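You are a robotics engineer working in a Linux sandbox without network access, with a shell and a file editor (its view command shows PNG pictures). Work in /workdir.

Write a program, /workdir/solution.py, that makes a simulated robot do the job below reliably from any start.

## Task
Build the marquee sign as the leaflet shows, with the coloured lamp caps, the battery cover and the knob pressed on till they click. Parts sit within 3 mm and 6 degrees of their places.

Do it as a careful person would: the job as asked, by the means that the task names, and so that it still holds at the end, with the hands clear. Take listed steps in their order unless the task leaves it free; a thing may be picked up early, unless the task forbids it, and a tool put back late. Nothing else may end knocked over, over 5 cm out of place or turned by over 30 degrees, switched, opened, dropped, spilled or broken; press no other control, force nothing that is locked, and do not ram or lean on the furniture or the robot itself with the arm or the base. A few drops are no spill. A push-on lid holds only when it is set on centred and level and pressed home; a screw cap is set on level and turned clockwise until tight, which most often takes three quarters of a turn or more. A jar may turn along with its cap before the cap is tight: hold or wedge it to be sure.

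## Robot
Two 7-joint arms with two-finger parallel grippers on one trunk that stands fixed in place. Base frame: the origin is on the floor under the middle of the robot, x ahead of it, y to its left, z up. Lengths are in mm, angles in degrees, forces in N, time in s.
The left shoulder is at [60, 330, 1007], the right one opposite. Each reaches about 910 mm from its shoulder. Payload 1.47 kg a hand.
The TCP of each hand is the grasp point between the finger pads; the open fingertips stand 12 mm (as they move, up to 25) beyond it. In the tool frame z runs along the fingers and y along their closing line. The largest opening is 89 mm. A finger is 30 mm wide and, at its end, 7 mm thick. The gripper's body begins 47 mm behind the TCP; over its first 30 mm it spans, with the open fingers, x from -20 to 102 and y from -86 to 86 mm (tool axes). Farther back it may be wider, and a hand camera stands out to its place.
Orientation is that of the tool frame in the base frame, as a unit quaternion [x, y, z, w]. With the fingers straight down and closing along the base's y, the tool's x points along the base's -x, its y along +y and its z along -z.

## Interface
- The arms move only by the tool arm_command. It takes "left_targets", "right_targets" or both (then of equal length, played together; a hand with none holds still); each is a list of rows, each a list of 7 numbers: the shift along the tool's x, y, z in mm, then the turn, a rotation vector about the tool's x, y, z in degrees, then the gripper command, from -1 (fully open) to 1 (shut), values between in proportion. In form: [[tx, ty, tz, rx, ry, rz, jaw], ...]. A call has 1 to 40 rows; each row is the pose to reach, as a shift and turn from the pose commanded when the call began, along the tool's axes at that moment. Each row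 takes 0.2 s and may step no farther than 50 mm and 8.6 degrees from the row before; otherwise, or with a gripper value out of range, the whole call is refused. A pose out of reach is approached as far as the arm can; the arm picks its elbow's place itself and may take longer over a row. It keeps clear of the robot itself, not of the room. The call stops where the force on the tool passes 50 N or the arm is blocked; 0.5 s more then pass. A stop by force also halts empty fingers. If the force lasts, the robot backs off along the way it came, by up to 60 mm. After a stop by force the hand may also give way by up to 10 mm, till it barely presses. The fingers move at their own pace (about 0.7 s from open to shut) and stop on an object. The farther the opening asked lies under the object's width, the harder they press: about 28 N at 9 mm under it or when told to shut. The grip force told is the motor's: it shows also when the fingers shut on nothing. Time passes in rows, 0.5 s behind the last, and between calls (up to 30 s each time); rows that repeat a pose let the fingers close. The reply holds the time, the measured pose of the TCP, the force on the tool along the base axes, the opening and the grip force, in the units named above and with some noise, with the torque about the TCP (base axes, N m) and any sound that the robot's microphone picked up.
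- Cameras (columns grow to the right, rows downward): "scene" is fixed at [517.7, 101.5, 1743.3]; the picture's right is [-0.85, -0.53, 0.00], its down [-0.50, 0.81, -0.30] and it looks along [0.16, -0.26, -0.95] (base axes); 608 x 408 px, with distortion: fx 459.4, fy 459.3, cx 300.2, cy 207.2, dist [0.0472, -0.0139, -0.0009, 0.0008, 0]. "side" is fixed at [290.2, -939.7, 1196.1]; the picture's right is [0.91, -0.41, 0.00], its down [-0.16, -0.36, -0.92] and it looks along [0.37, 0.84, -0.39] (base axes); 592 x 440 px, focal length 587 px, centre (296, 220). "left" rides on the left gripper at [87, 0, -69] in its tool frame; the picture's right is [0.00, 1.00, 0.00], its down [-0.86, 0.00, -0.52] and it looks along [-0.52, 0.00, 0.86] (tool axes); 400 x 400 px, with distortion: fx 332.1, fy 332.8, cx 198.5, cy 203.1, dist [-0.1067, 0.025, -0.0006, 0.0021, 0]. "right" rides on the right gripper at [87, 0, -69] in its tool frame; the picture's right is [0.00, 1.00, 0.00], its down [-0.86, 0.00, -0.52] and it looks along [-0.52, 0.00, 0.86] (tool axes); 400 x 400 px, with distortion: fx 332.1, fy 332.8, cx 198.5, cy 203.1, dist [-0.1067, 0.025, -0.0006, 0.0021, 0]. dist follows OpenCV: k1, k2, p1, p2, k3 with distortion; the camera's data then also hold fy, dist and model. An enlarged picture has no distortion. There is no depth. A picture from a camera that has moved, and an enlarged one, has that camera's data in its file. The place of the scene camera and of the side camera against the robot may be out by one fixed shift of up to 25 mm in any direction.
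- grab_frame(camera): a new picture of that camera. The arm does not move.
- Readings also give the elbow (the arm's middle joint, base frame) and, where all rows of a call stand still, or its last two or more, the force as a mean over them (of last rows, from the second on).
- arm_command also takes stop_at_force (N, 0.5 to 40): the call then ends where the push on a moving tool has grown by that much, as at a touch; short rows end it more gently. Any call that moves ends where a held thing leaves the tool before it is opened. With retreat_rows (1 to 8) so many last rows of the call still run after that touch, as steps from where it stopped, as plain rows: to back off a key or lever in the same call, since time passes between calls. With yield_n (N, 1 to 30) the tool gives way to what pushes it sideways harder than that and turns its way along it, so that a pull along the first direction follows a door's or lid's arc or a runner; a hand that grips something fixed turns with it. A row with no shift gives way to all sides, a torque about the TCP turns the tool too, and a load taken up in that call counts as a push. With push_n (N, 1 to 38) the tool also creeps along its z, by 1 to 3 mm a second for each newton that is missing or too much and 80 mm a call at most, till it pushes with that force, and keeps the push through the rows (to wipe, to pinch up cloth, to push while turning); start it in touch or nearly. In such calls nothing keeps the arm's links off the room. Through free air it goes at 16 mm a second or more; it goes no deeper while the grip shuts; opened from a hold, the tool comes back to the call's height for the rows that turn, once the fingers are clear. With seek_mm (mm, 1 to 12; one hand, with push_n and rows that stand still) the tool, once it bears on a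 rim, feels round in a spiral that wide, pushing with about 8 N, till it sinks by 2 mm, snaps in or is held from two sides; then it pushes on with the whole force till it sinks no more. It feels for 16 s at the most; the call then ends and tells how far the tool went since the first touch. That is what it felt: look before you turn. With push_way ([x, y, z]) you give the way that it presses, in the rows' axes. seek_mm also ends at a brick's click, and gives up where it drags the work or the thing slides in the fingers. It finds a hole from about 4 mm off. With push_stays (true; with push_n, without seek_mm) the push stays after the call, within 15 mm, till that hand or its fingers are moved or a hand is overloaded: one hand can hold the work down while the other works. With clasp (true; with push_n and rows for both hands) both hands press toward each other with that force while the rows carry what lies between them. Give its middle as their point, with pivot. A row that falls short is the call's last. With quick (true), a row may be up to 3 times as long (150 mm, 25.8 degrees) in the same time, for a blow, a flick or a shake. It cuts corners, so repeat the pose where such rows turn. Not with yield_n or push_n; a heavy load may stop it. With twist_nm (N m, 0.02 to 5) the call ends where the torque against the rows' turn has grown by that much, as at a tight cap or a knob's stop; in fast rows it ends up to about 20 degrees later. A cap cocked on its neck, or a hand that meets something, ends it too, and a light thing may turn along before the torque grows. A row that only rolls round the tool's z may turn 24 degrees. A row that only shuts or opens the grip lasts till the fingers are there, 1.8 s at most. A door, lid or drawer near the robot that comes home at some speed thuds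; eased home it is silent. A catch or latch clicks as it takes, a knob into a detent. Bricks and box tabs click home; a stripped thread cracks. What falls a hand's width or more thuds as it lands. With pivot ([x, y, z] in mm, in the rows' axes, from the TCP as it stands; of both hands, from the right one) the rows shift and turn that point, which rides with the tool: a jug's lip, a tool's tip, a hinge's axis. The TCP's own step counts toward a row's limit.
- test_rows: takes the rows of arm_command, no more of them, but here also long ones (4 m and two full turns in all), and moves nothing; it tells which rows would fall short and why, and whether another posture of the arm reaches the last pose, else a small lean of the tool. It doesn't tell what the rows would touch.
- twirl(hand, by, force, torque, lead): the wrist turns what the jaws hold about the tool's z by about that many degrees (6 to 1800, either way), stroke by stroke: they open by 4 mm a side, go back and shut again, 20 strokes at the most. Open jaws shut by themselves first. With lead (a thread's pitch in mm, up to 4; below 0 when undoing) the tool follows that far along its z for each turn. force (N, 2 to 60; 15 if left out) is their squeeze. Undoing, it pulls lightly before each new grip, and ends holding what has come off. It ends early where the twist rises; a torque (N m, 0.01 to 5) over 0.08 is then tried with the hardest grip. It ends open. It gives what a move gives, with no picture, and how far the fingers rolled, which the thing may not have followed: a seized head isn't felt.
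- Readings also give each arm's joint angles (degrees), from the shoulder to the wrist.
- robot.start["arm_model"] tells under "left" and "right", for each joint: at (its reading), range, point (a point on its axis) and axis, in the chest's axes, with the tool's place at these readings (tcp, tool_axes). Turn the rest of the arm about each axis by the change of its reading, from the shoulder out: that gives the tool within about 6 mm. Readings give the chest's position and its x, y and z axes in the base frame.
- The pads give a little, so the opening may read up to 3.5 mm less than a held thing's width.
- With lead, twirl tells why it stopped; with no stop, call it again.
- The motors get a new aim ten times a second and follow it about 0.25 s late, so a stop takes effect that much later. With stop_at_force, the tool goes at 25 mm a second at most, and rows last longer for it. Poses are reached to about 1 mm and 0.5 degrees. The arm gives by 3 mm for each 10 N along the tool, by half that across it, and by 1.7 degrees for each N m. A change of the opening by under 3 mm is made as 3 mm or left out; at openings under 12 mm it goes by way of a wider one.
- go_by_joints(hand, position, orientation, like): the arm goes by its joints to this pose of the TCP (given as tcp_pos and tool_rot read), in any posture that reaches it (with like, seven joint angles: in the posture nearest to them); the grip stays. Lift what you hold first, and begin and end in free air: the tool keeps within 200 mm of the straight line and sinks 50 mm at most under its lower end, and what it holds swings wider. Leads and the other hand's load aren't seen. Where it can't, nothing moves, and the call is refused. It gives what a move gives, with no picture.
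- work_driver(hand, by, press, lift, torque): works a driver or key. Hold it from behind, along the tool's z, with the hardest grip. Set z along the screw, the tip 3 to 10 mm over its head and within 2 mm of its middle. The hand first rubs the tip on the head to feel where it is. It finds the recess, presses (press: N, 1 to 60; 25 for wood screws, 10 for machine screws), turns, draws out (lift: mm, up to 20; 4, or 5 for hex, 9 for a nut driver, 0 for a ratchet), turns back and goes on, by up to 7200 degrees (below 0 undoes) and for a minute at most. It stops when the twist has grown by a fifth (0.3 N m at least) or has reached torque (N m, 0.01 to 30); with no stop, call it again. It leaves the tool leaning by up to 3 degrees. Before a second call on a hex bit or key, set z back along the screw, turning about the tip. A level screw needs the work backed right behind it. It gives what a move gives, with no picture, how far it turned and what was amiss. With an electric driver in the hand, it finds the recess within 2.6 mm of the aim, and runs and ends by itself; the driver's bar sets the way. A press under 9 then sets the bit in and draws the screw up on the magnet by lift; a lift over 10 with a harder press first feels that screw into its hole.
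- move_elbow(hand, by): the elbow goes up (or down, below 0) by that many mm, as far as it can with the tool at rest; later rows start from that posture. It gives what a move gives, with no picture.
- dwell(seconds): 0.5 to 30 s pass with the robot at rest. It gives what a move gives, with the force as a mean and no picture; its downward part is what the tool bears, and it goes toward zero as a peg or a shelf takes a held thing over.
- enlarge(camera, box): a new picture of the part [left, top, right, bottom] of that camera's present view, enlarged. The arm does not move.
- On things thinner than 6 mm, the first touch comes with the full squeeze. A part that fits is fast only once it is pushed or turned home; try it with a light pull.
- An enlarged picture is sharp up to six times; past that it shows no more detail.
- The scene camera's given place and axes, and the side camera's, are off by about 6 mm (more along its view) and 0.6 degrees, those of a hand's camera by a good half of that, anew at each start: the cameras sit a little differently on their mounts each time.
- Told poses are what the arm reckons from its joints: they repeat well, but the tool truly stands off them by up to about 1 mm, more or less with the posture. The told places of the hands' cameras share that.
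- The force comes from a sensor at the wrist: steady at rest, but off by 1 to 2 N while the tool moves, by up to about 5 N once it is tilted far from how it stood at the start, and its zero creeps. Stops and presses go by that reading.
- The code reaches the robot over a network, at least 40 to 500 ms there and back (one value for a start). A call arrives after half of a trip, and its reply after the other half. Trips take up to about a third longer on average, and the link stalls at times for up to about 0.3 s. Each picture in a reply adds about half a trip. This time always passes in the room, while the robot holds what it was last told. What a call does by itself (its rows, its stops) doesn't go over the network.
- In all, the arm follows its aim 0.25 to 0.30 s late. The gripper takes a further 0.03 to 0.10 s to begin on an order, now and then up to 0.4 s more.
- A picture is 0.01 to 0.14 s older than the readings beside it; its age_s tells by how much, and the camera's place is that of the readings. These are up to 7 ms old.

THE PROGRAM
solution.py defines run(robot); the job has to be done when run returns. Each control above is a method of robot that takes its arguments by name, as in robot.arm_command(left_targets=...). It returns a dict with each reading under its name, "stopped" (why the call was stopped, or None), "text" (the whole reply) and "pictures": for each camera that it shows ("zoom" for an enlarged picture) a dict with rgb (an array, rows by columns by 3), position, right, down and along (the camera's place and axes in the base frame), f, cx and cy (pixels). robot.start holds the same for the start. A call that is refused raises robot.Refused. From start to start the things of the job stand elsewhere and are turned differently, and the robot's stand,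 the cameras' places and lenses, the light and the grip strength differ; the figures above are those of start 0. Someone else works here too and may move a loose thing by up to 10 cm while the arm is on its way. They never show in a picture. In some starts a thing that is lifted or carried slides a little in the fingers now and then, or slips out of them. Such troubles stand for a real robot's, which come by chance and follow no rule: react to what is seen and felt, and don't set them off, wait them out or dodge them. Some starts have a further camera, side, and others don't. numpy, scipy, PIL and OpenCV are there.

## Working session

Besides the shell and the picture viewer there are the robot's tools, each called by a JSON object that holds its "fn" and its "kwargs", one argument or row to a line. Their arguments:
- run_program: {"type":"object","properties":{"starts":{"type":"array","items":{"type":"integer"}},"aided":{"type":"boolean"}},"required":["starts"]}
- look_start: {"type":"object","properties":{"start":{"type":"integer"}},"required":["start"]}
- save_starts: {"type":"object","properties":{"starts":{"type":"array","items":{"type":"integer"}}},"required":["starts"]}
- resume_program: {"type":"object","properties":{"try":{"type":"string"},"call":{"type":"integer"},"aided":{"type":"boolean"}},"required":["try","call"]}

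Start 0 reads:
t: 0.0
left_tcp_pos: [448.5, 113.8, 1058.0]
left_tool_rot: [0.001, 1.0, 0.0, 0.0]
left_contact_force: [0.0, 0.0, 0.0]
left_ft_torque: [0.0, 0.0, 0.0]
left_grip_width: 88.8
left_grasp_force: 0.0
left_joint angles: [27.2, -6.8, 1.7, 109.4, 0.2, 77.4, -151.1]
left_elbow: [75.0, 321.1, 1304.1]
right_tcp_pos: [396.5, -238.2, 1054.1]
right_tool_rot: [0.001, 1.0, 0.0, 0.0]
right_contact_force: [0.0, 0.0, 0.0]
right_ft_torque: [0.0, 0.0, 0.0]
right_grip_width: 88.8
right_grasp_force: 0.0
right_joint angles: [75.6, -39.5, -43.8, 125.5, -26.2, 85.7, -138.7]
right_elbow: [56.0, -491.2, 1257.0]
chest position: [0.2, -0.0, 1007.1]
chest axes: [[1.0, -0.0004, 0.0], [0.0004, 1.0, 0.0], [0.0, 0.0, 1.0]]
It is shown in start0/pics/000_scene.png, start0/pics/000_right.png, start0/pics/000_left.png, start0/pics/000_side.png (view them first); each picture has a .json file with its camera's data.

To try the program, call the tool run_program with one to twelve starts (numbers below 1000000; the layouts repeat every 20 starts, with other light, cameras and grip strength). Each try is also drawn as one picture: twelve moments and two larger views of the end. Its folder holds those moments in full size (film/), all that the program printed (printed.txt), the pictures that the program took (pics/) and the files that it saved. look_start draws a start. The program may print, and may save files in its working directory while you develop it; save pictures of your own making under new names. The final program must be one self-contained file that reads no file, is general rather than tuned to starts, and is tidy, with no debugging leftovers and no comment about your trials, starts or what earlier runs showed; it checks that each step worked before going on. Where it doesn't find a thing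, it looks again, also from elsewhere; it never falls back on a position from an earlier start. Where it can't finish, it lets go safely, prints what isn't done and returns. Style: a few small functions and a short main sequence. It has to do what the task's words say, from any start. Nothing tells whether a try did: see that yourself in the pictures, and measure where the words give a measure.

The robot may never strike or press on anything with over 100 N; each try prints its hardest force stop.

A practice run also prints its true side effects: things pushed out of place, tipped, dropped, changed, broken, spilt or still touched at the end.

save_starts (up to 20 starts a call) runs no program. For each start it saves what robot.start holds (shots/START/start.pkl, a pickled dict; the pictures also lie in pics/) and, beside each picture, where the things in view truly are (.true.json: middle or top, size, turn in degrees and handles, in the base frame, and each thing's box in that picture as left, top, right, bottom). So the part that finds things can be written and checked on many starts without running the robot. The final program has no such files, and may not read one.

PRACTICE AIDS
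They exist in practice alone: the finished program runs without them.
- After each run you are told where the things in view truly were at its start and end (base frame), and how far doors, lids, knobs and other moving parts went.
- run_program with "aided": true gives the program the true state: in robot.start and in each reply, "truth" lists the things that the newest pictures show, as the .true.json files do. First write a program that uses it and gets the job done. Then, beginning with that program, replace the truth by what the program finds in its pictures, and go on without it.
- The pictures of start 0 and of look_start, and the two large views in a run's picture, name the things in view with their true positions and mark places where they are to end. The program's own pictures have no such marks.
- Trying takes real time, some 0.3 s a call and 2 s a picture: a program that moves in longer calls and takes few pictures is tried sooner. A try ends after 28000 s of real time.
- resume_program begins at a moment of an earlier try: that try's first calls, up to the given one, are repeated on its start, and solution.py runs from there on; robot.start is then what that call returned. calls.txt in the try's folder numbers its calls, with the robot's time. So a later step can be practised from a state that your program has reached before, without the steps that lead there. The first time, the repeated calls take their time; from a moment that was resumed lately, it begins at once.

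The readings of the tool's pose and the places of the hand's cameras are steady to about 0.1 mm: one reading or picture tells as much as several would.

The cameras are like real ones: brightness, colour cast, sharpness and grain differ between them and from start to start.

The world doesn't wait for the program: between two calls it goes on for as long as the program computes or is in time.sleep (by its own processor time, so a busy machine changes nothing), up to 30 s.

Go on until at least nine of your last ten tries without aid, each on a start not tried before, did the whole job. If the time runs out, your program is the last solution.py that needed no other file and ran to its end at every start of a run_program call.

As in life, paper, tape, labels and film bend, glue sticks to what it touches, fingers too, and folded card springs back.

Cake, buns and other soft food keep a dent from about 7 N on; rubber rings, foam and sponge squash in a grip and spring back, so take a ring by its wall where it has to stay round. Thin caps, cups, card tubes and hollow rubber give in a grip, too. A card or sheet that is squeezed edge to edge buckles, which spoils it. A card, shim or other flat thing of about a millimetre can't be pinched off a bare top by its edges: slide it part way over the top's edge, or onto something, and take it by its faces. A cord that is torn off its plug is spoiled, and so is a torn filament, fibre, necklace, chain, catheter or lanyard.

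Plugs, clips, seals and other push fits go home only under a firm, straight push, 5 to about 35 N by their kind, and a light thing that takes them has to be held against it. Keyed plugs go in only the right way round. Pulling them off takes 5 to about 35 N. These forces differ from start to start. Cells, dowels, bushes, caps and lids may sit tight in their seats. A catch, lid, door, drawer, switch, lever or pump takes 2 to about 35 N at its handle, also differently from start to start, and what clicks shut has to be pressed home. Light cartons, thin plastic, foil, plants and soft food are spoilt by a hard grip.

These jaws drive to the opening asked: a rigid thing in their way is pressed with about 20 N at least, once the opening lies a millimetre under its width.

```bash
cd /workdir; ls -laR . | head -60; nproc; free -g; python3 -c "import cv2, numpy, scipy; print(cv2.__version__, numpy.__version__, scipy.__version__)"
```

```text
.:
total 16
drwxr-xr-x  4 agent agent 4096 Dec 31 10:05 .
drwxr-xr-x 22 root  root  4096 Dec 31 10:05 ..
drwxr-xr-x  2 agent agent 4096 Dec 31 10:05 pics
drwxr-xr-x  3 agent agent 4096 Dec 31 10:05 start0

./pics:
total 8
drwxr-xr-x 2 agent agent 4096 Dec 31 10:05 .
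drwxr-xr-x 4 agent agent 4096 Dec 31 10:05 ..

./start0:
total 12
drwxr-xr-x 3 agent agent 4096 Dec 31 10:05 .
drwxr-xr-x 4 agent agent 4096 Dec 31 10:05 ..
drwxr-xr-x 2 agent agent 4096 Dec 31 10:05 pics

./start0/pics:
total 1212
drwxr-xr-x 2 agent agent   4096 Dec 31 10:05 .
drwxr-xr-x 3 agent agent   4096 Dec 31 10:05 ..
-rw-r--r-- 1 agent agent    269 Jan  1  1970 000_left.json
-rw-r--r-- 1 agent agent 196471 Jan  1  1970 000_left.png
-rw-r--r-- 1 agent agent    272 Jan  1  1970 000_right.json
-rw-r--r-- 1 agent agent 196262 Jan  1  1970 000_right.png
-rw-r--r-- 1 agent agent    276 Jan  1  1970 000_scene.json
-rw-r--r-- 1 agent agent 384158 Jan  1  1970 000_scene.png
-rw-r--r-- 1 agent agent    197 Jan  1  1970 000_side.json
-rw-r--r-- 1 agent agent 434283 Jan  1  1970 000_side.png
2
               total        used        free      shared  buff/cache   available
Mem:               3           0           3           0           0           3
Swap:              0           0           0
4.12.0 2.3.5 1.16.1
```

View /workdir/start0/pics/000_scene.png

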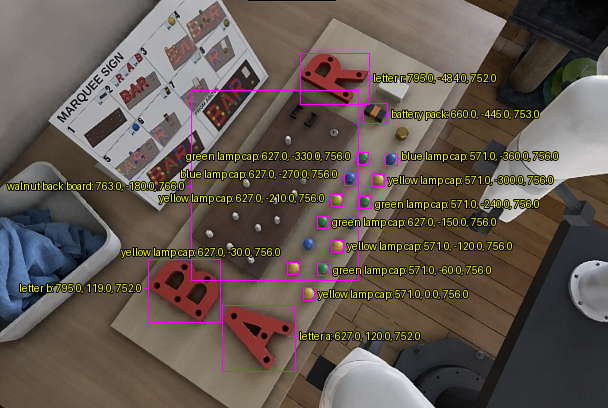

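View /workdir/start0/pics/000_right.png

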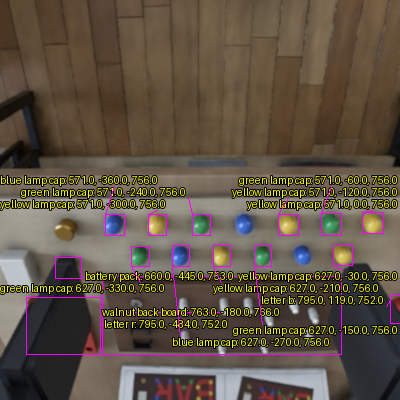

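View /workdir/start0/pics/000_left.png

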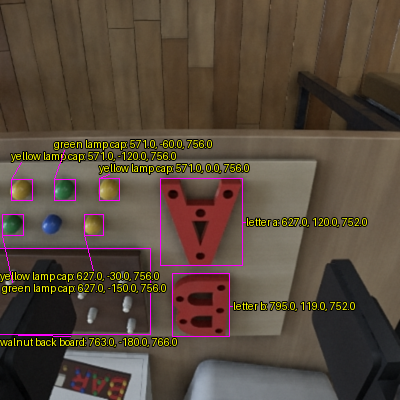

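View /workdir/start0/pics/000_side.png

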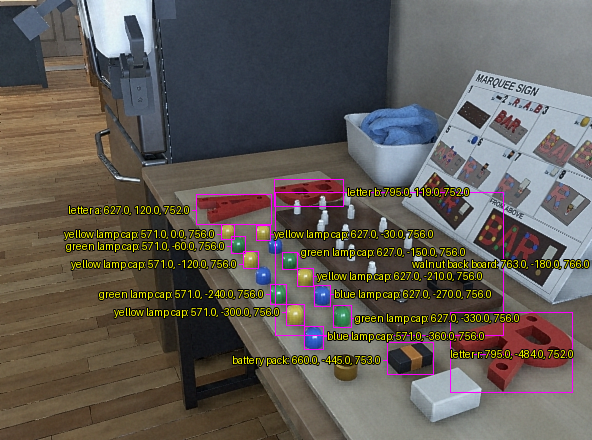

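{"fn": "save_starts", "kwargs": {
  "starts": [0,1,2,3,4,5,6,7,8,9,10,11,12,13,14,15,16,17,18,19]
}}

```text
shots/0: start.pkl, pics/000_scene.true.json, pics/000_right.true.json, pics/000_left.true.json, pics/000_side.true.json
shots/1: start.pkl, pics/000_scene.true.json, pics/000_right.true.json, pics/000_left.true.json, pics/000_side.true.json
shots/2: start.pkl, pics/000_scene.true.json, pics/000_right.true.json, pics/000_left.true.json, pics/000_side.true.json
shots/3: start.pkl, pics/000_scene.true.json, pics/000_right.true.json, pics/000_left.true.json, pics/000_side.true.json
shots/4: start.pkl, pics/000_scene.true.json, pics/000_right.true.json, pics/000_left.true.json, pics/000_side.true.json
shots/5: start.pkl, pics/000_scene.true.json, pics/000_right.true.json, pics/000_left.true.json, pics/000_side.true.json
shots/6: start.pkl, pics/000_scene.true.json, pics/000_right.true.json, pics/000_left.true.json, pics/000_side.true.json
shots/7: start.pkl, pics/000_scene.true.json, pics/000_right.true.json, pics/000_left.true.json, pics/000_side.true.json
shots/8: start.pkl, pics/000_scene.true.json, pics/000_right.true.json, pics/000_left.true.json, pics/000_side.true.json
shots/9: start.pkl, pics/000_scene.true.json, pics/000_right.true.json, pics/000_left.true.json, pics/000_side.true.json
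shots/10: start.pkl, pics/000_scene.true.json, pics/000_right.true.json, pics/000_left.true.json, pics/000_side.true.json
shots/11: start.pkl, pics/000_scene.true.json, pics/000_right.true.json, pics/000_left.true.json, pics/000_side.true.json
shots/12: start.pkl, pics/000_scene.true.json, pics/000_right.true.json, pics/000_left.true.json, pics/000_side.true.json
shots/13: start.pkl, pics/000_scene.true.json, pics/000_right.true.json, pics/000_left.true.json, pics/000_side.true.json
shots/14: start.pkl, pics/000_scene.true.json, pics/000_right.true.json, pics/000_left.true.json, pics/000_side.true.json
shots/15: start.pkl, pics/000_scene.true.json, pics/000_right.true.json, pics/000_left.true.json, pics/000_side.true.json
shots/16: start.pkl, pics/000_scene.true.json, pics/000_right.true.json, pics/000_left.true.json, pics/000_side.true.json
shots/17: start.pkl, pics/000_scene.true.json, pics/000_right.true.json, pics/000_left.true.json, pics/000_side.true.json
shots/18: start.pkl, pics/000_scene.true.json, pics/000_right.true.json, pics/000_left.true.json, pics/000_side.true.json
shots/19: start.pkl, pics/000_scene.true.json, pics/000_right.true.json, pics/000_left.true.json, pics/000_side.true.json
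```

```bash
cd /workdir; cat start0/pics/*.json; ls -R shots | head -40
```

```text
{"position": [362.0, 113.1, 1126.6], "right": [0.0004, 1.0, 0.0018], "down": [0.8553, -0.0013, 0.518], "along": [0.518, 0.0013, -0.8553], "f": 332.1, "cx": 198.5, "cy": 203.1, "fy": 332.8, "dist": [-0.1067, 0.025, -0.0006, 0.0021, 0], "model": "radial", "age_s": 0.018}{"position": [309.7, -238.6, 1123.1], "right": [0.0002, 1.0, 0.0014], "down": [0.8551, -0.0009, 0.5185], "along": [0.5185, 0.0011, -0.8551], "f": 332.1, "cx": 198.5, "cy": 203.1, "fy": 332.8, "dist": [-0.1067, 0.025, -0.0006, 0.0021, 0], "model": "radial", "age_s": 0.037}{"position": [517.7, 101.5, 1743.3], "right": [-0.8497, -0.5273, 0.0], "down": [-0.5024, 0.8095, -0.3038], "along": [0.1602, -0.2581, -0.9527], "f": 459.4, "cx": 300.2, "cy": 207.2, "fy": 459.3, "dist": [0.0472, -0.0139, -0.0009, 0.0008, 0], "model": "radial", "age_s": 0.107}{"position": [290.2, -939.7, 1196.1], "right": [0.9133, -0.4072, 0.0], "down": [-0.1593, -0.3573, -0.9203], "along": [0.3747, 0.8406, -0.3912], "f": 587.2, "cx": 296.0, "cy": 220.0, "age_s": 0.087}shots:
0
1
10
11
12
13
14
15
16
17
18
19
2
3
4
5
6
7
8
9

shots/0:
pics
start.pkl

shots/0/pics:
000_left.json
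000_left.png
000_left.true.json
000_right.json
000_right.png
000_right.true.json
000_scene.json
000_scene.png
000_scene.true.json
000_side.json
000_side.png
000_side.true.json
```

```bash
cd /workdir; python3 -c "
import json,pickle
d=json.load(open('shots/0/pics/000_scene.true.json'))
print(type(d))
for x in (d if isinstance(d,list) else d.items()): print(x)
s=pickle.load(open('shots/0/start.pkl','rb'))
for k,v in s.items():
    if k=='pictures': print({c:{a:(b.shape if a=='rgb' else b) for a,b in p.items()} for c,p in v.items()})
    else: print(k,v)
"
```

```text
<class 'dict'>
('time_s', 0.0)
('things', [{'name': 'walnut back board', 'centre': [763.0, -180.0, 766.0], 'size': [424.0, 176.0, 45.0], 'yaw': -90.0, 'tilt': 0, 'foot_top_z': [744.0, 789.0], 'box': [191, 90, 358, 280]}, {'name': 'letter b', 'centre': [795.0, 119.0, 752.0], 'size': [91.0, 135.0, 16.0], 'yaw': -90.0, 'tilt': 0, 'foot_top_z': [744.0, 760.0], 'box': [148, 259, 220, 322]}, {'name': 'letter a', 'centre': [627.0, 120.0, 752.0], 'size': [103.0, 135.0, 16.0], 'yaw': -90.0, 'tilt': 0, 'foot_top_z': [744.0, 760.0], 'box': [222, 305, 295, 371]}, {'name': 'letter r', 'centre': [795.0, -484.0, 752.0], 'size': [96.0, 135.0, 16.0], 'yaw': -90.0, 'tilt': 0, 'foot_top_z': [744.0, 760.0], 'box': [300, 53, 369, 104]}, {'name': 'battery pack', 'centre': [660.0, -445.0, 753.0], 'size': [26.0, 48.0, 18.0], 'yaw': -90.0, 'tilt': 0, 'foot_top_z': [744.0, 761.0], 'box': [363, 103, 387, 123]}, {'name': 'yellow lamp cap', 'centre': [571.0, 0.0, 756.0], 'size': [24.0, 24.0, 24.0], 'yaw': -90.0, 'tilt': 0, 'foot_top_z': [744.0, 768.0], 'box': [303, 287, 314, 300]}, {'name': 'yellow lamp cap', 'centre': [571.0, -300.0, 756.0], 'size': [24.0, 24.0, 24.0], 'yaw': -90.0, 'tilt': 0, 'foot_top_z': [744.0, 768.0], 'box': [372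, 174, 384, 186]}, {'name': 'yellow lamp cap', 'centre': [627.0, -210.0, 756.0], 'size': [24.0, 24.0, 24.0], 'yaw': -90.0, 'tilt': 0, 'foot_top_z': [744.0, 768.0], 'box': [331, 194, 342, 206]}, {'name': 'yellow lamp cap', 'centre': [571.0, -120.0, 756.0], 'size': [24.0, 24.0, 24.0], 'yaw': -90.0, 'tilt': 0, 'foot_top_z': [744.0, 768.0], 'box': [331, 240, 343, 252]}, {'name': 'yellow lamp cap', 'centre': [627.0, -30.0, 756.0], 'size': [24.0, 24.0, 24.0], 'yaw': -90.0, 'tilt': 0, 'foot_top_z': [744.0, 768.0], 'box': [287, 262, 299, 274]}, {'name': 'green lamp cap', 'centre': [627.0, -330.0, 756.0], 'size': [24.0, 24.0, 24.0], 'yaw': -90.0, 'tilt': 0, 'foot_top_z': [744.0, 768.0], 'box': [357, 152, 368, 164]}, {'name': 'green lamp cap', 'centre': [571.0, -240.0, 756.0], 'size': [24.0, 24.0, 24.0], 'yaw': -90.0, 'tilt': 0, 'foot_top_z': [744.0, 768.0], 'box': [359, 196, 371, 208]}, {'name': 'green lamp cap', 'centre': [627.0, -150.0, 756.0], 'size': [24.0, 24.0, 24.0], 'yaw': -90.0, 'tilt': 0, 'foot_top_z': [744.0, 768.0], 'box': [317, 216, 328, 228]}, {'name': 'green lamp cap', 'centre': [571.0, -60.0, 756.0], 'size': [24.0, 24.0, 24.0], 'yaw': -90.0, 'tilt': 0, 'foot_top_z': [744.0, 768.0], 'box': [317, 263, 329, 275]}, {'name': 'blue lamp cap', 'centre': [571.0, -360.0, 756.0], 'size': [24.0, 24.0, 24.0], 'yaw': -90.0, 'tilt': 0, 'foot_top_z': [744.0, 768.0], 'box': [385, 153, 397, 165]}, {'name': 'blue lamp cap', 'centre': [627.0, -270.0, 756.0], 'size': [24.0, 24.0, 24.0], 'yaw': -90.0, 'tilt': 0, 'foot_top_z': [744.0, 768.0], 'box': [344, 173, 356, 185]}])
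stopped None
text t: 0.0
left_tcp_pos: [448.5, 113.8, 1058.0]
left_tool_rot: [0.001, 1.0, 0.0, 0.0]
left_contact_force: [0.0, 0.0, 0.0]
left_ft_torque: [0.0, 0.0, 0.0]
left_grip_width: 88.8
left_grasp_force: 0.0
left_joint angles: [27.2, -6.8, 1.7, 109.4, 0.2, 77.4, -151.1]
left_elbow: [75.0, 321.1, 1304.1]
right_tcp_pos: [396.5, -238.2, 1054.1]
right_tool_rot: [0.001, 1.0, 0.0, 0.0]
right_contact_force: [0.0, 0.0, 0.0]
right_ft_torque: [0.0, 0.0, 0.0]
right_grip_width: 88.8
right_grasp_force: 0.0
right_joint angles: [75.6, -39.5, -43.8, 125.5, -26.2, 85.7, -138.7]
right_elbow: [56.0, -491.2, 1257.0]
chest position: [0.2, -0.0, 1007.1]
chest axes: [[1.0, -0.0004, 0.0], [0.0004, 1.0, 0.0], [0.0, 0.0, 1.0]]
t 0.0
left_tcp_pos [448.5, 113.8, 1058.0]
left_tool_rot [0.001, 1.0, 0.0, 0.0]
left_contact_force [0.0, 0.0, 0.0]
left_ft_torque [0.0, 0.0, 0.0]
left_grip_width 88.8
left_grasp_force 0.0
left_joint angles [27.2, -6.8, 1.7, 109.4, 0.2, 77.4, -151.1]
left_elbow [75.0, 321.1, 1304.1]
right_tcp_pos [396.5, -238.2, 1054.1]
right_tool_rot [0.001, 1.0, 0.0, 0.0]
right_contact_force [0.0, 0.0, 0.0]
right_ft_torque [0.0, 0.0, 0.0]
right_grip_width 88.8
right_grasp_force 0.0
right_joint angles [75.6, -39.5, -43.8, 125.5, -26.2, 85.7, -138.7]
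right_elbow [56.0, -491.2, 1257.0]
chest position [0.2, -0.0, 1007.1]
chest axes [[1.0, -0.0004, 0.0], [0.0004, 1.0, 0.0], [0.0, 0.0, 1.0]]
{'scene': {'position': array([ 517.7,  101.5, 1743.3]), 'right': array([-0.8497, -0.5273,  0.    ]), 'down': array([-0.5024,  0.8095, -0.3038]), 'along': array([ 0.1602, -0.2581, -0.9527]), 'f': 459.4, 'cx': 300.2, 'cy': 207.2, 'fy': 459.3, 'dist': array([ 0.0472, -0.0139, -0.0009,  0.0008,  0.    ]), 'model': 'radial', 'age_s': 0.107, 'rgb': (408, 608, 3)}, 'right': {'position': array([ 309.7, -238.6, 1123.1]), 'right': array([2.0e-04, 1.0e+00, 1.4e-03]), 'down': array([ 0.8551, -0.0009,  0.5185]), 'along': array([ 0.5185,  0.0011, -0.8551]), 'f': 332.1, 'cx': 198.5, 'cy': 203.1, 'fy': 332.8, 'dist': array([-0.1067,  0.025 , -0.0006,  0.0021,  0.    ]), 'model': 'radial', 'age_s': 0.037, 'rgb': (400, 400, 3)}, 'left': {'position': array([ 362. ,  113.1, 1126.6]), 'right': array([4.0e-04, 1.0e+00, 1.8e-03]), 'down': array([ 0.8553, -0.0013,  0.518 ]), 'along': array([ 0.518 ,  0.0013, -0.8553]), 'f': 332.1, 'cx': 198.5, 'cy': 203.1, 'fy': 332.8, 'dist': array([-0.1067,  0.025 , -0.0006,  0.0021,  0.    ]), 'model': 'radial', 'age_s': 0.018, 'rgb': (400, 400, 3)}, 'side': {'position': array([ 290.2, -939.7, 1196.1]), 'right': array([ 0.9133, -0.4072,  0.    ]), 'down': array([-0.1593, -0.3573, -0.9203]), 'along': array([ 0.3747,  0.8406, -0.3912]), 'f': 587.2, 'cx': 296.0, 'cy': 220.0, 'age_s': 0.087, 'rgb': (440, 592, 3)}}
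arm_model {'left': {'at': [27.25, -6.82, 1.71, 109.44, 0.2, 77.35, -151.13], 'range': [[-175.0, 175.0], [-116.0, 118.0], [-175.0, 175.0], [-3.0, 181.0], [-175.0, 175.0], [-95.0, 178.0], [-175.0, 175.0]], 'point': [[60.0, 330.0, 0.0], [60.0, 330.0, 0.0], [29.1, 345.9, 290.9], [74.7, 320.7, 297.2], [382.0, 150.7, 297.9], [382.0, 150.7, 297.9], [448.5, 113.9, 200.9]], 'axis': [[0.0, 0.0, -1.0], [0.4578, 0.889, 0.0], [0.1055, -0.0543, -0.9929], [0.484, 0.875, 0.0036], [-0.8543, 0.4717, 0.2186], [0.4834, 0.8754, 0.0001], [-0.0003, 0.0001, 1.0]], 'slides': [False, False, False, False, False, False, False], 'tcp': [448.6, 113.9, 51.1], 'tool_axes': [[-1.0, 0.0006, -0.0003], [0.0006, 1.0, -0.0001], [0.0003, -0.0001, -1.0]]}, 'right': {'at': [75.64, -39.45, -43.78, 125.51, -26.2, 85.67, -138.71], 'range': [[-175.0, 175.0], [-116.0, 118.0], [-175.0, 175.0], [-3.0, 181.0], [-175.0, 175.0], [-95.0, 178.0], [-175.0, 175.0]], 'point': [[60.0, -330.0, 0.0], [60.0, -330.0, 0.0], [13.8, -510.4, 226.2], [56.3, -491.0, 250.3], [339.5, -288.1, 294.0], [339.5, -288.1, 294.0], [396.7, -238.0, 197.0]], 'axis': [[0.0, 0.0, 1.0], [-0.9688, 0.248, 0.0], [-0.1576, -0.6156, 0.7722], [-0.567, 0.6966, 0.4396], [0.7497, 0.6575, -0.0751], [-0.6595, 0.7517, -0.0008], [0.0008, -0.0003, -1.0]], 'slides': [False, False, False, False, False, False, False], 'tcp': [396.8, -238.0, 47.2], 'tool_axes': [[-1.0, 0.0006, -0.0008], [0.0006, 1.0, -0.0003], [0.0008, -0.0003, -1.0]]}}
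```

```bash
cd /workdir; mkdir -p v; python3 -c "
import cv2,numpy as np
for k in range(2):
    ims=[cv2.resize(cv2.imread(f'shots/{i}/pics/000_scene.png'),(608,408)) for i in range(k*9,k*9+9)]
    cv2.imwrite(f'v/scenes{k}.jpg',np.vstack([np.hstack(ims[j*3:j*3+3]) for j in range(3)]),[1,92])
"
```

```text
(no output)
```

View /workdir/v/scenes0.jpg

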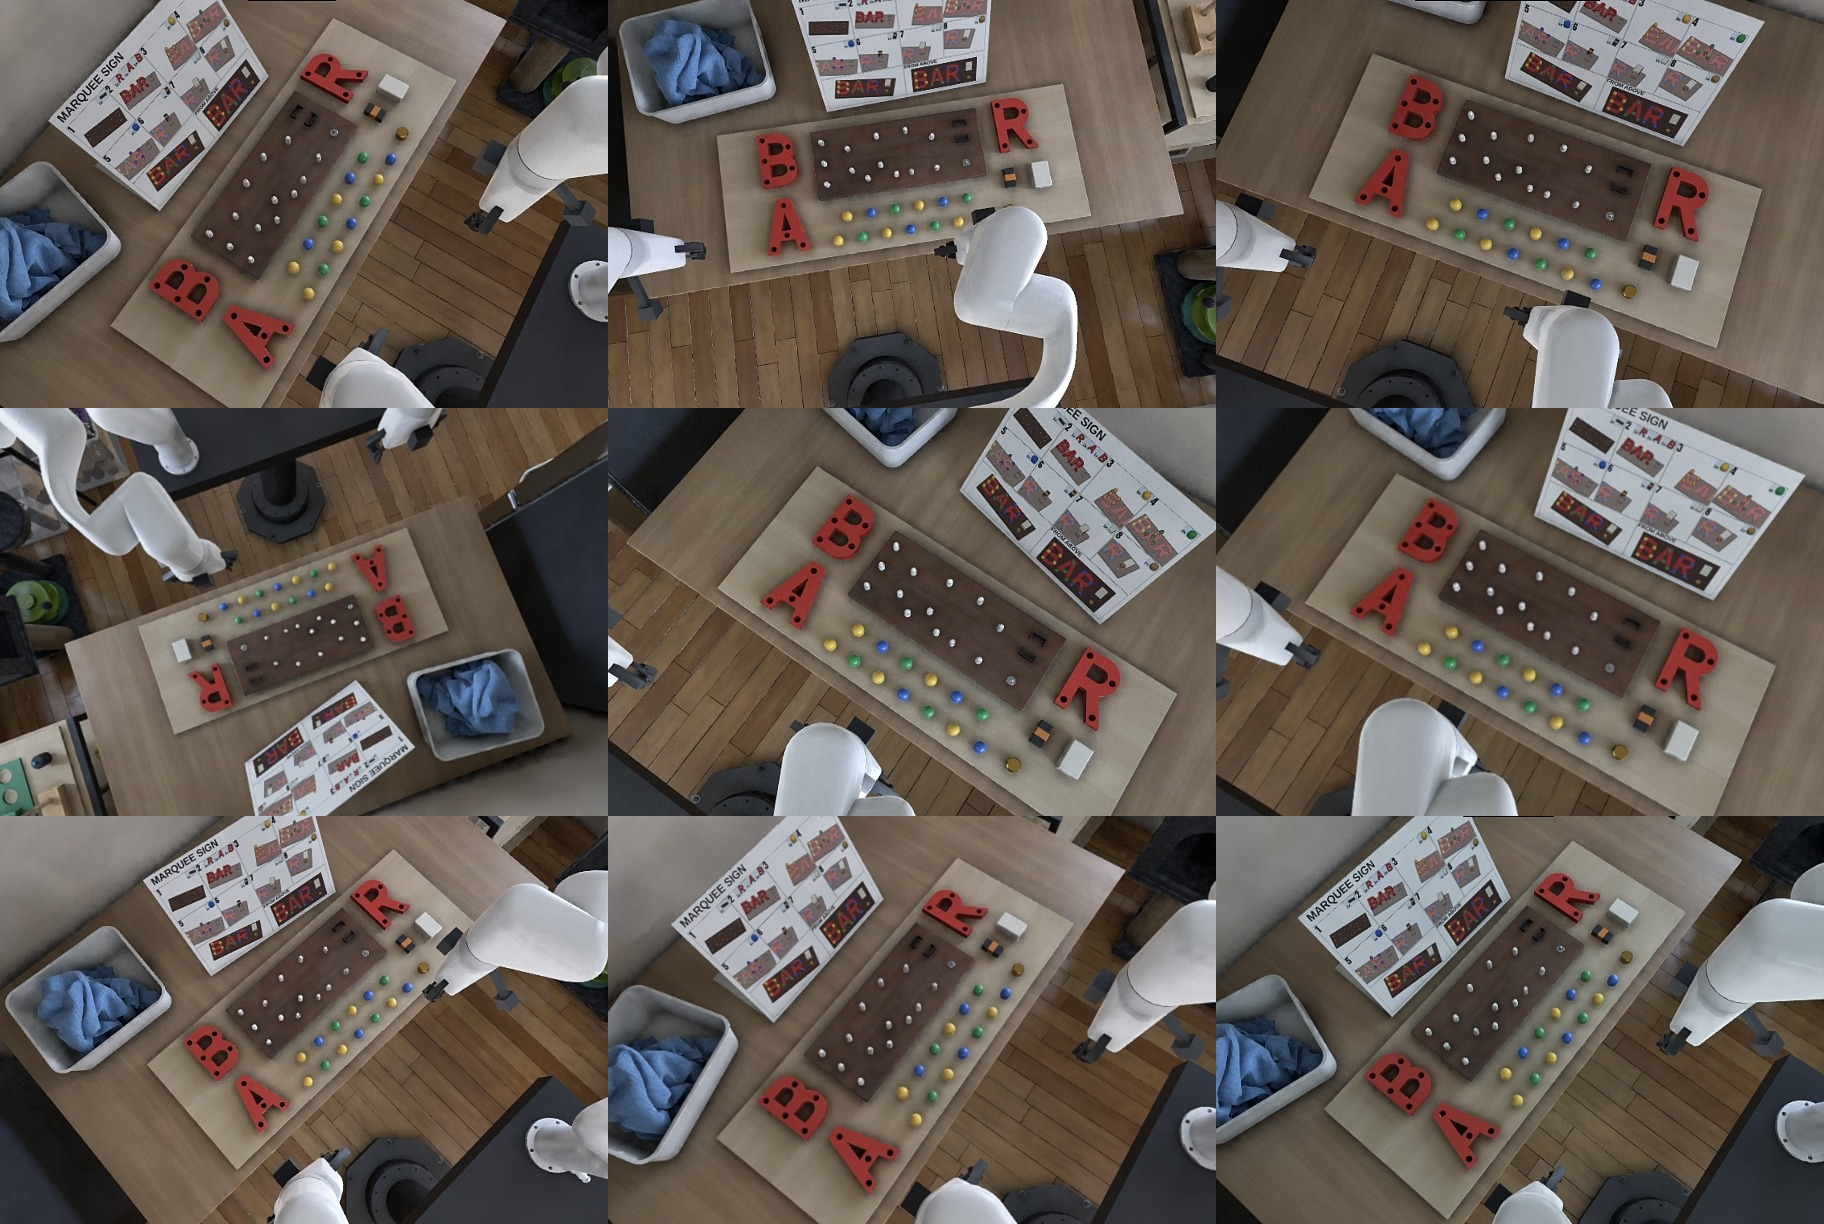

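```bash
cd /workdir; python3 -c "
import json,pickle,glob,numpy as np
for i in range(20):
    s=pickle.load(open(f'shots/{i}/start.pkl','rb'))
    th={}
    for f in glob.glob(f'shots/{i}/pics/*.true.json'):
        for t in json.load(open(f))['things']:
            th[(t['name'],tuple(t['centre']))]=t
    b=[t for t in th.values() if 'board' in t['name']][0]
    a=np.radians(b['yaw']);R=np.array([[np.cos(a),np.sin(a)],[-np.sin(a),np.cos(a)]])
    o=''
    for t in th.values():
        if 'cap' not in t['name'] and t is not b:
            o+=f\" {t['name'][-4:]}{np.round(R@(np.array(t['centre'])-b['centre'])[:2]).astype(int).tolist()}{t['yaw']-b['yaw']:.0f}\"
    print(i,b['centre'],b['yaw'],b['size'],len(th),o,s['left_tcp_pos'],s['right_tcp_pos'],list(s['pictures'])[3:])
"
```

```text
0 [763.0, -180.0, 766.0] -90.0 [424.0, 176.0, 45.0] 16  er b[-299, 32]0 er a[-300, -136]0 er r[304, 32]0 pack[265, -103]0 [448.5, 113.8, 1058.0] [396.5, -238.2, 1054.1] ['side']
1 [763.0, -180.0, 766.0] -90.0 [424.0, 176.0, 45.0] 16  er b[-300, 32]0 er a[-300, -136]0 er r[303, 32]0 pack[265, -103]0 [572.9, 270.1, 987.5] [499.8, -291.9, 1011.0] ['side']
2 [763.0, -180.0, 766.0] -90.0 [424.0, 176.0, 45.0] 16  er b[-299, 32]0 er a[-300, -136]0 er r[304, 32]0 pack[265, -103]0 [439.4, 144.6, 1041.9] [468.4, -290.5, 1007.7] ['side']
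3 [763.0, -180.0, 766.0] -90.0 [424.0, 176.0, 45.0] 16  er b[-299, 32]0 er a[-300, -136]0 er r[304, 32]0 pack[265, -103]0 [429.4, 173.1, 1073.6] [524.8, -322.1, 1001.6] ['side']
4 [763.0, -180.0, 766.0] -90.0 [424.0, 176.0, 45.0] 16  er b[-299, 32]0 er a[-300, -136]0 er r[304, 32]0 pack[265, -103]0 [363.5, 145.8, 1090.7] [424.3, -184.9, 1007.2] ['side']
5 [763.0, -180.0, 766.0] -90.0 [424.0, 176.0, 45.0] 16  er b[-299, 32]0 er a[-300, -136]0 er r[304, 32]0 pack[265, -103]0 [447.1, 118.8, 1009.0] [428.4, -175.6, 1038.4] ['side']
6 [763.0, -180.0, 766.0] -90.0 [424.0, 176.0, 45.0] 16  er b[-299, 32]0 er a[-300, -136]0 er r[304, 32]0 pack[265, -103]0 [443.5, 130.4, 1059.0] [523.2, -322.1, 1017.7] ['side']
7 [763.0, -180.0, 766.0] -90.0 [424.0, 176.0, 45.0] 16  er b[-299, 32]0 er a[-300, -136]0 er r[304, 32]0 pack[265, -103]0 [444.0, 130.1, 1049.4] [399.3, -233.8, 1052.6] ['side']
8 [763.0, -180.0, 766.0] -90.0 [424.0, 176.0, 45.0] 16  er b[-299, 32]0 er a[-300, -136]0 er r[304, 32]0 pack[265, -103]0 [433.3, 162.5, 1002.5] [413.7, -208.5, 1073.6] ['side']
9 [763.0, -180.0, 766.0] -90.0 [424.0, 176.0, 45.0] 16  er b[-299, 32]0 er a[-300, -136]0 er r[304, 32]0 pack[265, -103]0 [426.9, 180.7, 1073.9] [423.7, -186.3, 1036.7] ['side']
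10 [763.0, -180.0, 766.0] -90.0 [424.0, 176.0, 45.0] 16  er b[-299, 32]0 er a[-300, -136]0 er r[304, 32]0 pack[265, -103]0 [439.3, 145.9, 1002.7] [426.9, -177.8, 1030.9] ['side']
11 [763.0, -180.0, 766.0] -90.0 [424.0, 176.0, 45.0] 16  er b[-299, 32]0 er a[-300, -136]0 er r[304, 32]0 pack[265, -103]0 [421.8, 190.7, 1018.1] [543.1, -320.6, 987.9] ['side']
12 [763.0, -180.0, 766.0] -90.0 [424.0, 176.0, 45.0] 16  er b[-299, 32]0 er a[-300, -136]0 er r[304, 32]0 pack[265, -103]0 [449.1, 112.2, 1013.2] [429.7, -173.0, 1017.9] ['side']
13 [763.0, -180.0, 766.0] -90.0 [424.0, 176.0, 45.0] 16  er b[-299, 32]0 er a[-300, -136]0 er r[304, 32]0 pack[265, -103]0 [375.4, 111.1, 1095.0] [455.4, -195.2, 993.5] ['side']
14 [763.0, -180.0, 766.0] -90.0 [424.0, 176.0, 45.0] 16  er b[-299, 32]0 er a[-300, -136]0 er r[304, 32]0 pack[265, -103]0 [433.6, 161.7, 1059.1] [423.4, -185.8, 1039.9] ['side']
15 [763.0, -180.0, 766.0] -90.0 [424.0, 176.0, 45.0] 16  er b[-299, 32]0 er a[-300, -136]0 er r[304, 32]0 pack[265, -103]0 [425.8, 181.4, 1082.4] [478.4, -243.4, 1016.0] ['side']
16 [763.0, -180.0, 766.0] -90.0 [424.0, 176.0, 45.0] 16  er b[-299, 32]0 er a[-300, -136]0 er r[304, 32]0 pack[265, -103]0 [362.6, 148.2, 1089.0] [472.6, -239.1, 1008.3] ['side']
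17 [763.0, -180.0, 766.0] -90.0 [424.0, 176.0, 45.0] 16  er b[-299, 32]0 er a[-300, -136]0 er r[304, 32]0 pack[265, -103]0 [432.8, 163.7, 1030.8] [402.6, -227.9, 1073.2] ['side']
18 [763.0, -180.0, 766.0] -90.0 [424.0, 176.0, 45.0] 16  er b[-299, 32]0 er a[-300, -136]0 er r[304, 32]0 pack[265, -103]0 [363.5, 144.8, 1092.3] [415.0, -205.1, 1053.0] ['side']
19 [763.0, -180.0, 766.0] -90.0 [424.0, 176.0, 45.0] 16  er b[-299, 32]0 er a[-300, -136]0 er r[304, 32]0 pack[265, -103]0 [483.5, 127.0, 1020.5] [413.5, -207.9, 1019.1] ['side']
```

```bash
cd /workdir; cat > solution.py <<'EOF'
import numpy as np, cv2
from scipy.spatial.transform import Rotation as Rot
def run(robot):
    r=robot.enlarge(camera="side",box=[400,60,592,310]); print(r["text"]); print({k:(v.shape if k=='rgb' else v) for k,v in r["pictures"]["zoom"].items()})
    r=robot.enlarge(camera="scene",box=[40,0,280,215])
    R0=Rot.from_quat([0,1,0,0])
    for hand in("left","right"):
        for p in ([795,119,760],[627,120,760],[795,-484,760],[810,-20,790],[810,-150,790],[810,-280,790],[571,-360,760],[571,0,760],[660,-500,760]):
            for yaw in (-90,0,90,179):
                Rc=Rot.from_quat(robot.start[hand+"_tool_rot"]);pc=np.array(robot.start[hand+"_tcp_pos"])
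                R=Rot.from_euler("z",yaw,degrees=True)*R0
                row=list(Rc.inv().apply(np.array(p)-pc))+list((Rc.inv()*R).as_rotvec(degrees=True))+[-1]
                t=robot.test_rows(**{hand+"_targets":[[float(x) for x in row]]})
                print(hand,p,yaw,t["text"][:260].replace("\n"," | "))
    print(t.keys())
EOF
```

```text
(no output)
```

{"fn": "run_program", "kwargs": {
  "starts": [0],
  "aided": true
}}

```text
start 0: the program ran to its end; ended at 3 s after 74 calls; force stops 0; side effects: none; picture: runs/002_start0/film.png
truly, at the start (base frame, mm): walnut back board middle [763.0, -180.0, 766.0], turned -90.0 degrees; letter b middle [795.0, 119.0, 752.0], turned -90.0 degrees; letter a middle [627.0, 120.0, 752.0], turned -90.0 degrees; letter r middle [795.0, -484.0, 752.0], turned -90.0 degrees; battery pack middle [660.0, -445.0, 753.0], turned -90.0 degrees; yellow lamp cap middle [571.0, 0.0, 756.0], turned -90.0 degrees; yellow lamp cap middle [571.0, -300.0, 756.0], turned -90.0 degrees; yellow lamp cap middle [627.0, -210.0, 756.0], turned -90.0 degrees; yellow lamp cap middle [571.0, -120.0, 756.0], turned -90.0 degrees; yellow lamp cap middle [627.0, -30.0, 756.0], turned -90.0 degrees; green lamp cap middle [627.0, -330.0, 756.0], turned -90.0 degrees; green lamp cap middle [571.0, -240.0, 756.0], turned -90.0 degrees; green lamp cap middle [627.0, -150.0, 756.0], turned -90.0 degrees; green lamp cap middle [571.0, -60.0, 756.0], turned -90.0 degrees; blue lamp cap middle [571.0, -360.0, 756.0], turned -90.0 degrees; blue lamp cap middle [627.0, -270.0, 756.0], turned -90.0 degrees
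truly, at the end (base frame, mm): walnut back board middle [763.0, -180.0, 766.0], turned -90.0 degrees; letter b middle [795.0, 119.0, 752.0], turned -90.0 degrees; letter a middle [627.0, 120.0, 752.0], turned -90.0 degrees; letter r middle [795.0, -484.0, 752.0], turned -90.0 degrees; battery pack middle [660.0, -445.0, 753.0], turned -90.0 degrees; yellow lamp cap middle [571.0, 0.0, 756.0], turned -90.0 degrees; yellow lamp cap middle [571.0, -300.0, 756.0], turned -90.0 degrees; yellow lamp cap middle [627.0, -210.0, 756.0], turned -90.0 degrees; yellow lamp cap middle [571.0, -120.0, 756.0], turned -90.0 degrees; yellow lamp cap middle [627.0, -30.0, 756.0], turned -90.0 degrees; green lamp cap middle [627.0, -330.0, 756.0], turned -90.0 degrees; green lamp cap middle [571.0, -240.0, 756.0], turned -90.0 degrees; green lamp cap middle [627.0, -150.0, 756.0], turned -90.0 degrees; green lamp cap middle [571.0, -60.0, 756.0], turned -90.0 degrees; blue lamp cap middle [571.0, -360.0, 756.0], turned -90.0 degrees; blue lamp cap middle [627.0, -270.0, 756.0], turned -90.0 degrees
reaches the last pose from here; it does with the tool turned by [21.0, -21.0, 0.0] degrees about the base axes)
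right [810, -280, 790] 0 right hand would fall short: row 1 (row 1: joint 1 at its end (1 is at the shoulder); short by 35.0 mm and 0.0 degrees; no clear posture reaches the last pose from here; it does with the tool turned by [21.0, -21.0, 0.0] degrees about the base axes)
right [810, -280, 790] 90 right hand would fall short: row 1 (row 1: joint 7 at its end (1 is at the shoulder); short by 243.0 mm and 45.0 degrees; no clear posture reaches the last pose from here; it does with the tool turned by [0.0, -30.0, 0.0] degrees about the base axes)
right [810, -280, 790] 179 right hand would fall short: row 1 (row 1: joint 7 at its end (1 is at the shoulder); short by 336.0 mm and 122.0 degrees; no clear posture reaches the last pose from here; it does with the tool turned by [21.0, -22.0, 0.0] degrees about the base axes)
right [571, -360, 760] -90 every row is in reach
right [571, -360, 760] 0 every row is in reach
right [571, -360, 760] 90 right hand would fall short: row 1 (row 1: joint 7 at its end (1 is at the shoulder); short by 157.0 mm and 39.0 degrees; another posture of the arm reaches the last pose)
right [571, -360, 760] 179 right hand would fall short: row 1 (row 1: joint 2, 7 at its end (1 is at the shoulder); short by 235.0 mm and 116.0 degrees; another posture of the arm reaches the last pose)
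right [571, 0, 760] -90 every row is in reach
right [571, 0, 760] 0 every row is in reach
right [571, 0, 760] 90 right hand would fall short: row 1 (row 1: joint 7 at its end (1 is at the shoulder); short by 97.0 mm and 21.0 degrees; another posture of the arm reaches the last pose)
right [571, 0, 760] 179 right hand would fall short: row 1 (row 1: joint 7 at its end (1 is at the shoulder); short by 245.0 mm and 105.0 degrees; another posture of the arm reaches the last pose)
right [660, -500, 760] -90 every row is in reach
right [660, -500, 760] 0 every row is in reach
right [660, -500, 760] 90 right hand would fall short: row 1 (row 1: joint 7 at its end (1 is at the shoulder); short by 248.0 mm and 47.0 degrees; another posture of the arm reaches the last pose)
right [660, -500, 760] 179 right hand would fall short: row 1 (row 1: joint 7 at its end (1 is at the shoulder); short by 327.0 mm and 123.0 degrees; another posture of the arm reaches the last pose)
dict_keys(['stopped', 'text', 'right hand would fall short', 'truth', 'pictures'])
```

```bash
cd /workdir; ls runs/002_start0 runs/002_start0/pics; head -c 1200 runs/002_start0/printed.txt; echo; grep -E "^(left|right) \[" runs/002_start0/printed.txt | grep -E "\] (0|-90|90) " | sed -E 's/(left|right) hand would fall short: row 1 \(row 1: //; s/\(1 is at the shoulder\)//; s/reaches the last pose( from here)?//; s/degrees about the base axes//; s/it does with the tool turned by//' | cut -c1-150; python3 -c "
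import cv2,glob
for f in glob.glob('runs/002_start0/pics/*.png'): print(f,cv2.imread(f).shape)"
```

```text
runs/002_start0:
calls.txt
film
film.png
pics
printed.txt
solution.py

runs/002_start0/pics:
000_left.json
000_left.png
000_right.json
000_right.png
000_scene.json
000_scene.png
000_side.json
000_side.png
001_zoom.json
001_zoom.png
002_zoom.json
002_zoom.png
1.76 times; it has an f, cx and cy of its own
{'position': array([ 290.2, -939.7, 1196.1]), 'right': array([ 0.9133, -0.4072,  0.    ]), 'down': array([-0.1593, -0.3573, -0.9203]), 'along': array([ 0.3747,  0.8406, -0.3912]), 'f': 1033.5, 'cx': 71.0, 'cy': 281.6, 'age_s': 0.07, 'rgb': (440, 592, 3)}
left [795, 119, 760] -90 left hand would fall short: row 1 (row 1: joint 7 at its end (1 is at the shoulder); short by 203.0 mm and 40.0 degrees; no clear posture reaches the last pose from here; it does with the tool turned by [0.0, -30.0, 0.0] degrees about the base axes)
left [795, 119, 760] 0 left hand would fall short: row 1 (row 1: the arm is stretched; short by 55.0 mm and 0.0 degrees; no clear posture reaches the last pose from here; it does with the tool turned by [0.0, -30.0, 0.0] degrees about the base axes)
left [795, 119, 760] 90 left hand would fall short: row 1 (row 1: the arm is stretched; short by 55.0 mm and 11.0 degrees; no clear posture reaches the last pose from here; it does with the tool turned by [0.0, -30.0, 0.0] degrees about the base axes)
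left [795, 119, 760] 179 left hand would fall short: row 1 (row 1: the arm is stretched; short by 55.0 mm and 21.0 degrees
left [795, 119, 760] -90 joint 7 at its end ; short by 203.0 mm and 40.0 degrees; no clear posture ;  [0.0, -30.0, 0.0] )
left [795, 119, 760] 0 the arm is stretched; short by 55.0 mm and 0.0 degrees; no clear posture ;  [0.0, -30.0, 0.0] )
left [795, 119, 760] 90 the arm is stretched; short by 55.0 mm and 11.0 degrees; no clear posture ;  [0.0, -30.0, 0.0] )
left [627, 120, 760] -90 joint 7 at its end ; short by 113.0 mm and 30.0 degrees; another posture of the arm )
left [627, 120, 760] 0 every row is in reach
left [627, 120, 760] 90 every row is in reach
left [795, -484, 760] -90 joint 7 at its end ; short by 447.0 mm and 54.0 degrees; no clear posture )
left [795, -484, 760] 0 the arm is stretched; short by 446.0 mm and 0.0 degrees; no clear posture )
left [795, -484, 760] 90 the arm is stretched; short by 447.0 mm and 54.0 degrees; no clear posture )
left [810, -20, 790] -90 joint 7 at its end ; short by 208.0 mm and 40.0 degrees; no clear posture )
left [810, -20, 790] 0 the arm is stretched; short by 137.0 mm and 0.0 degrees; no clear posture )
left [810, -20, 790] 90 the arm is stretched; short by 136.0 mm and 26.0 degrees; no clear posture )
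left [810, -150, 790] -90 joint 7 at its end ; short by 242.0 mm and 42.0 degrees; no clear posture )
left [810, -150, 790] 0 the arm is stretched; short by 211.0 mm and 0.0 degrees; no clear posture )
left [810, -150, 790] 90 the arm is stretched; short by 211.0 mm and 37.0 degrees; no clear posture )
left [810, -280, 790] -90 joint 7 at its end ; short by 305.0 mm and 46.0 degrees; no clear posture )
left [810, -280, 790] 0 the arm is stretched; short by 298.0 mm and 0.0 degrees; no clear posture )
left [810, -280, 790] 90 the arm is stretched; short by 298.0 mm and 45.0 degrees; no clear posture )
left [571, -360, 760] -90 joint 7 at its end ; short by 189.0 mm and 29.0 degrees; no clear posture )
left [571, -360, 760] 0 the arm is stretched; short by 180.0 mm and 0.0 degrees; no clear posture )
left [571, -360, 760] 90 the arm is stretched; short by 180.0 mm and 29.0 degrees; no clear posture )
left [571, 0, 760] -90 joint 7 at its end ; short by 82.0 mm and 21.0 degrees; another posture of the arm )
left [571, 0, 760] 0 every row is in reach
left [571, 0, 760] 90 every row is in reach
left [660, -500, 760] -90 joint 7 at its end ; short by 374.0 mm and 47.0 degrees; no clear posture )
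left [660, -500, 760] 0 the arm is stretched; short by 374.0 mm and 0.0 degrees; no clear posture )
left [660, -500, 760] 90 the arm is stretched; short by 373.0 mm and 47.0 degrees; no clear posture )
right [795, 119, 760] -90 the arm is stretched; short by 165.0 mm and 24.0 degrees; no clear posture )
right [795, 119, 760] 0 the arm is stretched; short by 164.0 mm and 0.0 degrees; no clear posture )
right [795, 119, 760] 90 joint 7 at its end ; short by 245.0 mm and 37.0 degrees; no clear posture )
right [627, 120, 760] -90 every row is in reach
right [627, 120, 760] 0 every row is in reach
right [627, 120, 760] 90 joint 7 at its end ; short by 137.0 mm and 24.0 degrees; another posture of the arm )
right [795, -484, 760] -90 the arm is stretched; short by 34.0 mm and 5.0 degrees; no clear posture ;  [0.0, -30.0, 0.0] )
right [795, -484, 760] 0 joint 7 at its end ; short by 42.0 mm and 0.0 degrees; no clear posture ;  [0.0, -30.0, 0.0] )
right [795, -484, 760] 90 joint 7 at its end ; short by 307.0 mm and 50.0 degrees; no clear posture ;  [0.0, -30.0, 0.0] )
right [810, -20, 790] -90 the arm is stretched; short by 107.0 mm and 18.0 degrees; no clear posture )
right [810, -20, 790] 0 the arm is stretched; short by 107.0 mm and 0.0 degrees; no clear posture )
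right [810, -20, 790] 90 joint 7 at its end ; short by 229.0 mm and 39.0 degrees; no clear posture )
right [810, -150, 790] -90 the arm is stretched; short by 58.0 mm and 10.0 degrees; no clear posture ;  [21.0, -21.0, 0.0] )
right [810, -150, 790] 0 joint 1 at its end ; short by 69.0 mm and 0.0 degrees; no clear posture ;  [21.0, -21.0, 0.0] )
right [810, -150, 790] 90 joint 7 at its end ; short by 227.0 mm and 41.0 degrees; no clear posture ;  [0.0, -30.0, 0.0] )
right [810, -280, 790] -90 the arm is stretched; short by 34.0 mm and 6.0 degrees; no clear posture ;  [21.0, -21.0, 0.0] )
right [810, -280, 790] 0 joint 1 at its end ; short by 35.0 mm and 0.0 degrees; no clear posture ;  [21.0, -21.0, 0.0] )
right [810, -280, 790] 90 joint 7 at its end ; short by 243.0 mm and 45.0 degrees; no clear posture ;  [0.0, -30.0, 0.0] )
right [571, -360, 760] -90 every row is in reach
right [571, -360, 760] 0 every row is in reach
right [571, -360, 760] 90 joint 7 at its end ; short by 157.0 mm and 39.0 degrees; another posture of the arm )
right [571, 0, 760] -90 every row is in reach
right [571, 0, 760] 0 every row is in reach
right [571, 0, 760] 90 joint 7 at its end ; short by 97.0 mm and 21.0 degrees; another posture of the arm )
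right [660, -500, 760] -90 every row is in reach
right [660, -500, 760] 0 every row is in reach
right [660, -500, 760] 90 joint 7 at its end ; short by 248.0 mm and 47.0 degrees; another posture of the arm )
runs/002_start0/pics/000_scene.png (408, 608, 3)
runs/002_start0/pics/000_left.png (400, 400, 3)
runs/002_start0/pics/000_right.png (400, 400, 3)
runs/002_start0/pics/001_zoom.png (440, 592, 3)
runs/002_start0/pics/002_zoom.png (410, 608, 3)
runs/002_start0/pics/000_side.png (440, 592, 3)
```

View /workdir/runs/002_start0/pics/001_zoom.png

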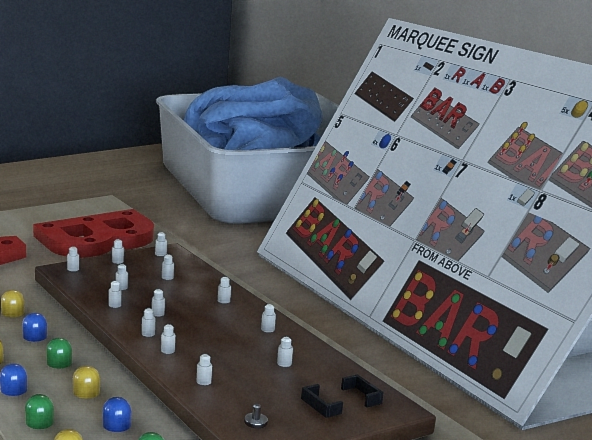

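View /workdir/runs/002_start0/pics/002_zoom.png

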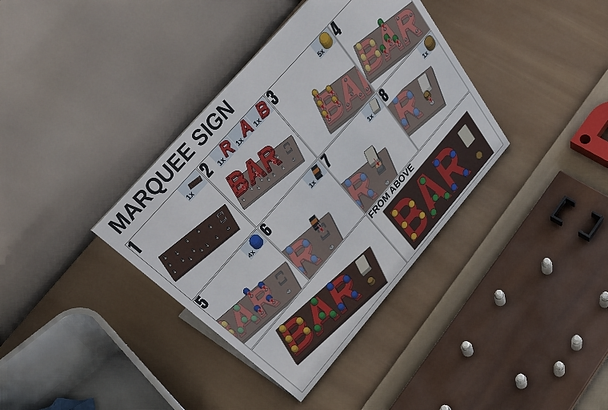

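```bash
cd /workdir; cat > solution.py <<'EOF'
import numpy as np, cv2
def proj(c,p):
    d=np.array(p,float)-c["position"];z=d@c["along"]
    return c["cx"]+c["f"]*(d@c["right"])/z,c["cy"]+c["f"]*(d@c["down"])/z
def run(robot):
    for box in ([345,0,490,97],[440,20,590,120],[320,50,465,147],[410,80,555,177],[400,115,520,195]):
        robot.enlarge(camera="scene",box=box)
    for cam in ("side","scene"):
        c=robot.start["pictures"][cam];h,w=c["rgb"].shape[:2]
        for p in ([795,-350,765],[715,-350,765],[660,-445,753],[660,-505,753],[571,-420,753],[740,-130,770],[600,-300,756]):
            u,v=proj(c,p)
            u=np.clip(u,w/12,w-w/12);v=np.clip(v,h/12,h-h/12)
            robot.enlarge(camera=cam,box=[int(u-w/12),int(v-h/12),int(u+w/12),int(v+h/12)])
EOF
```

```text
(no output)
```

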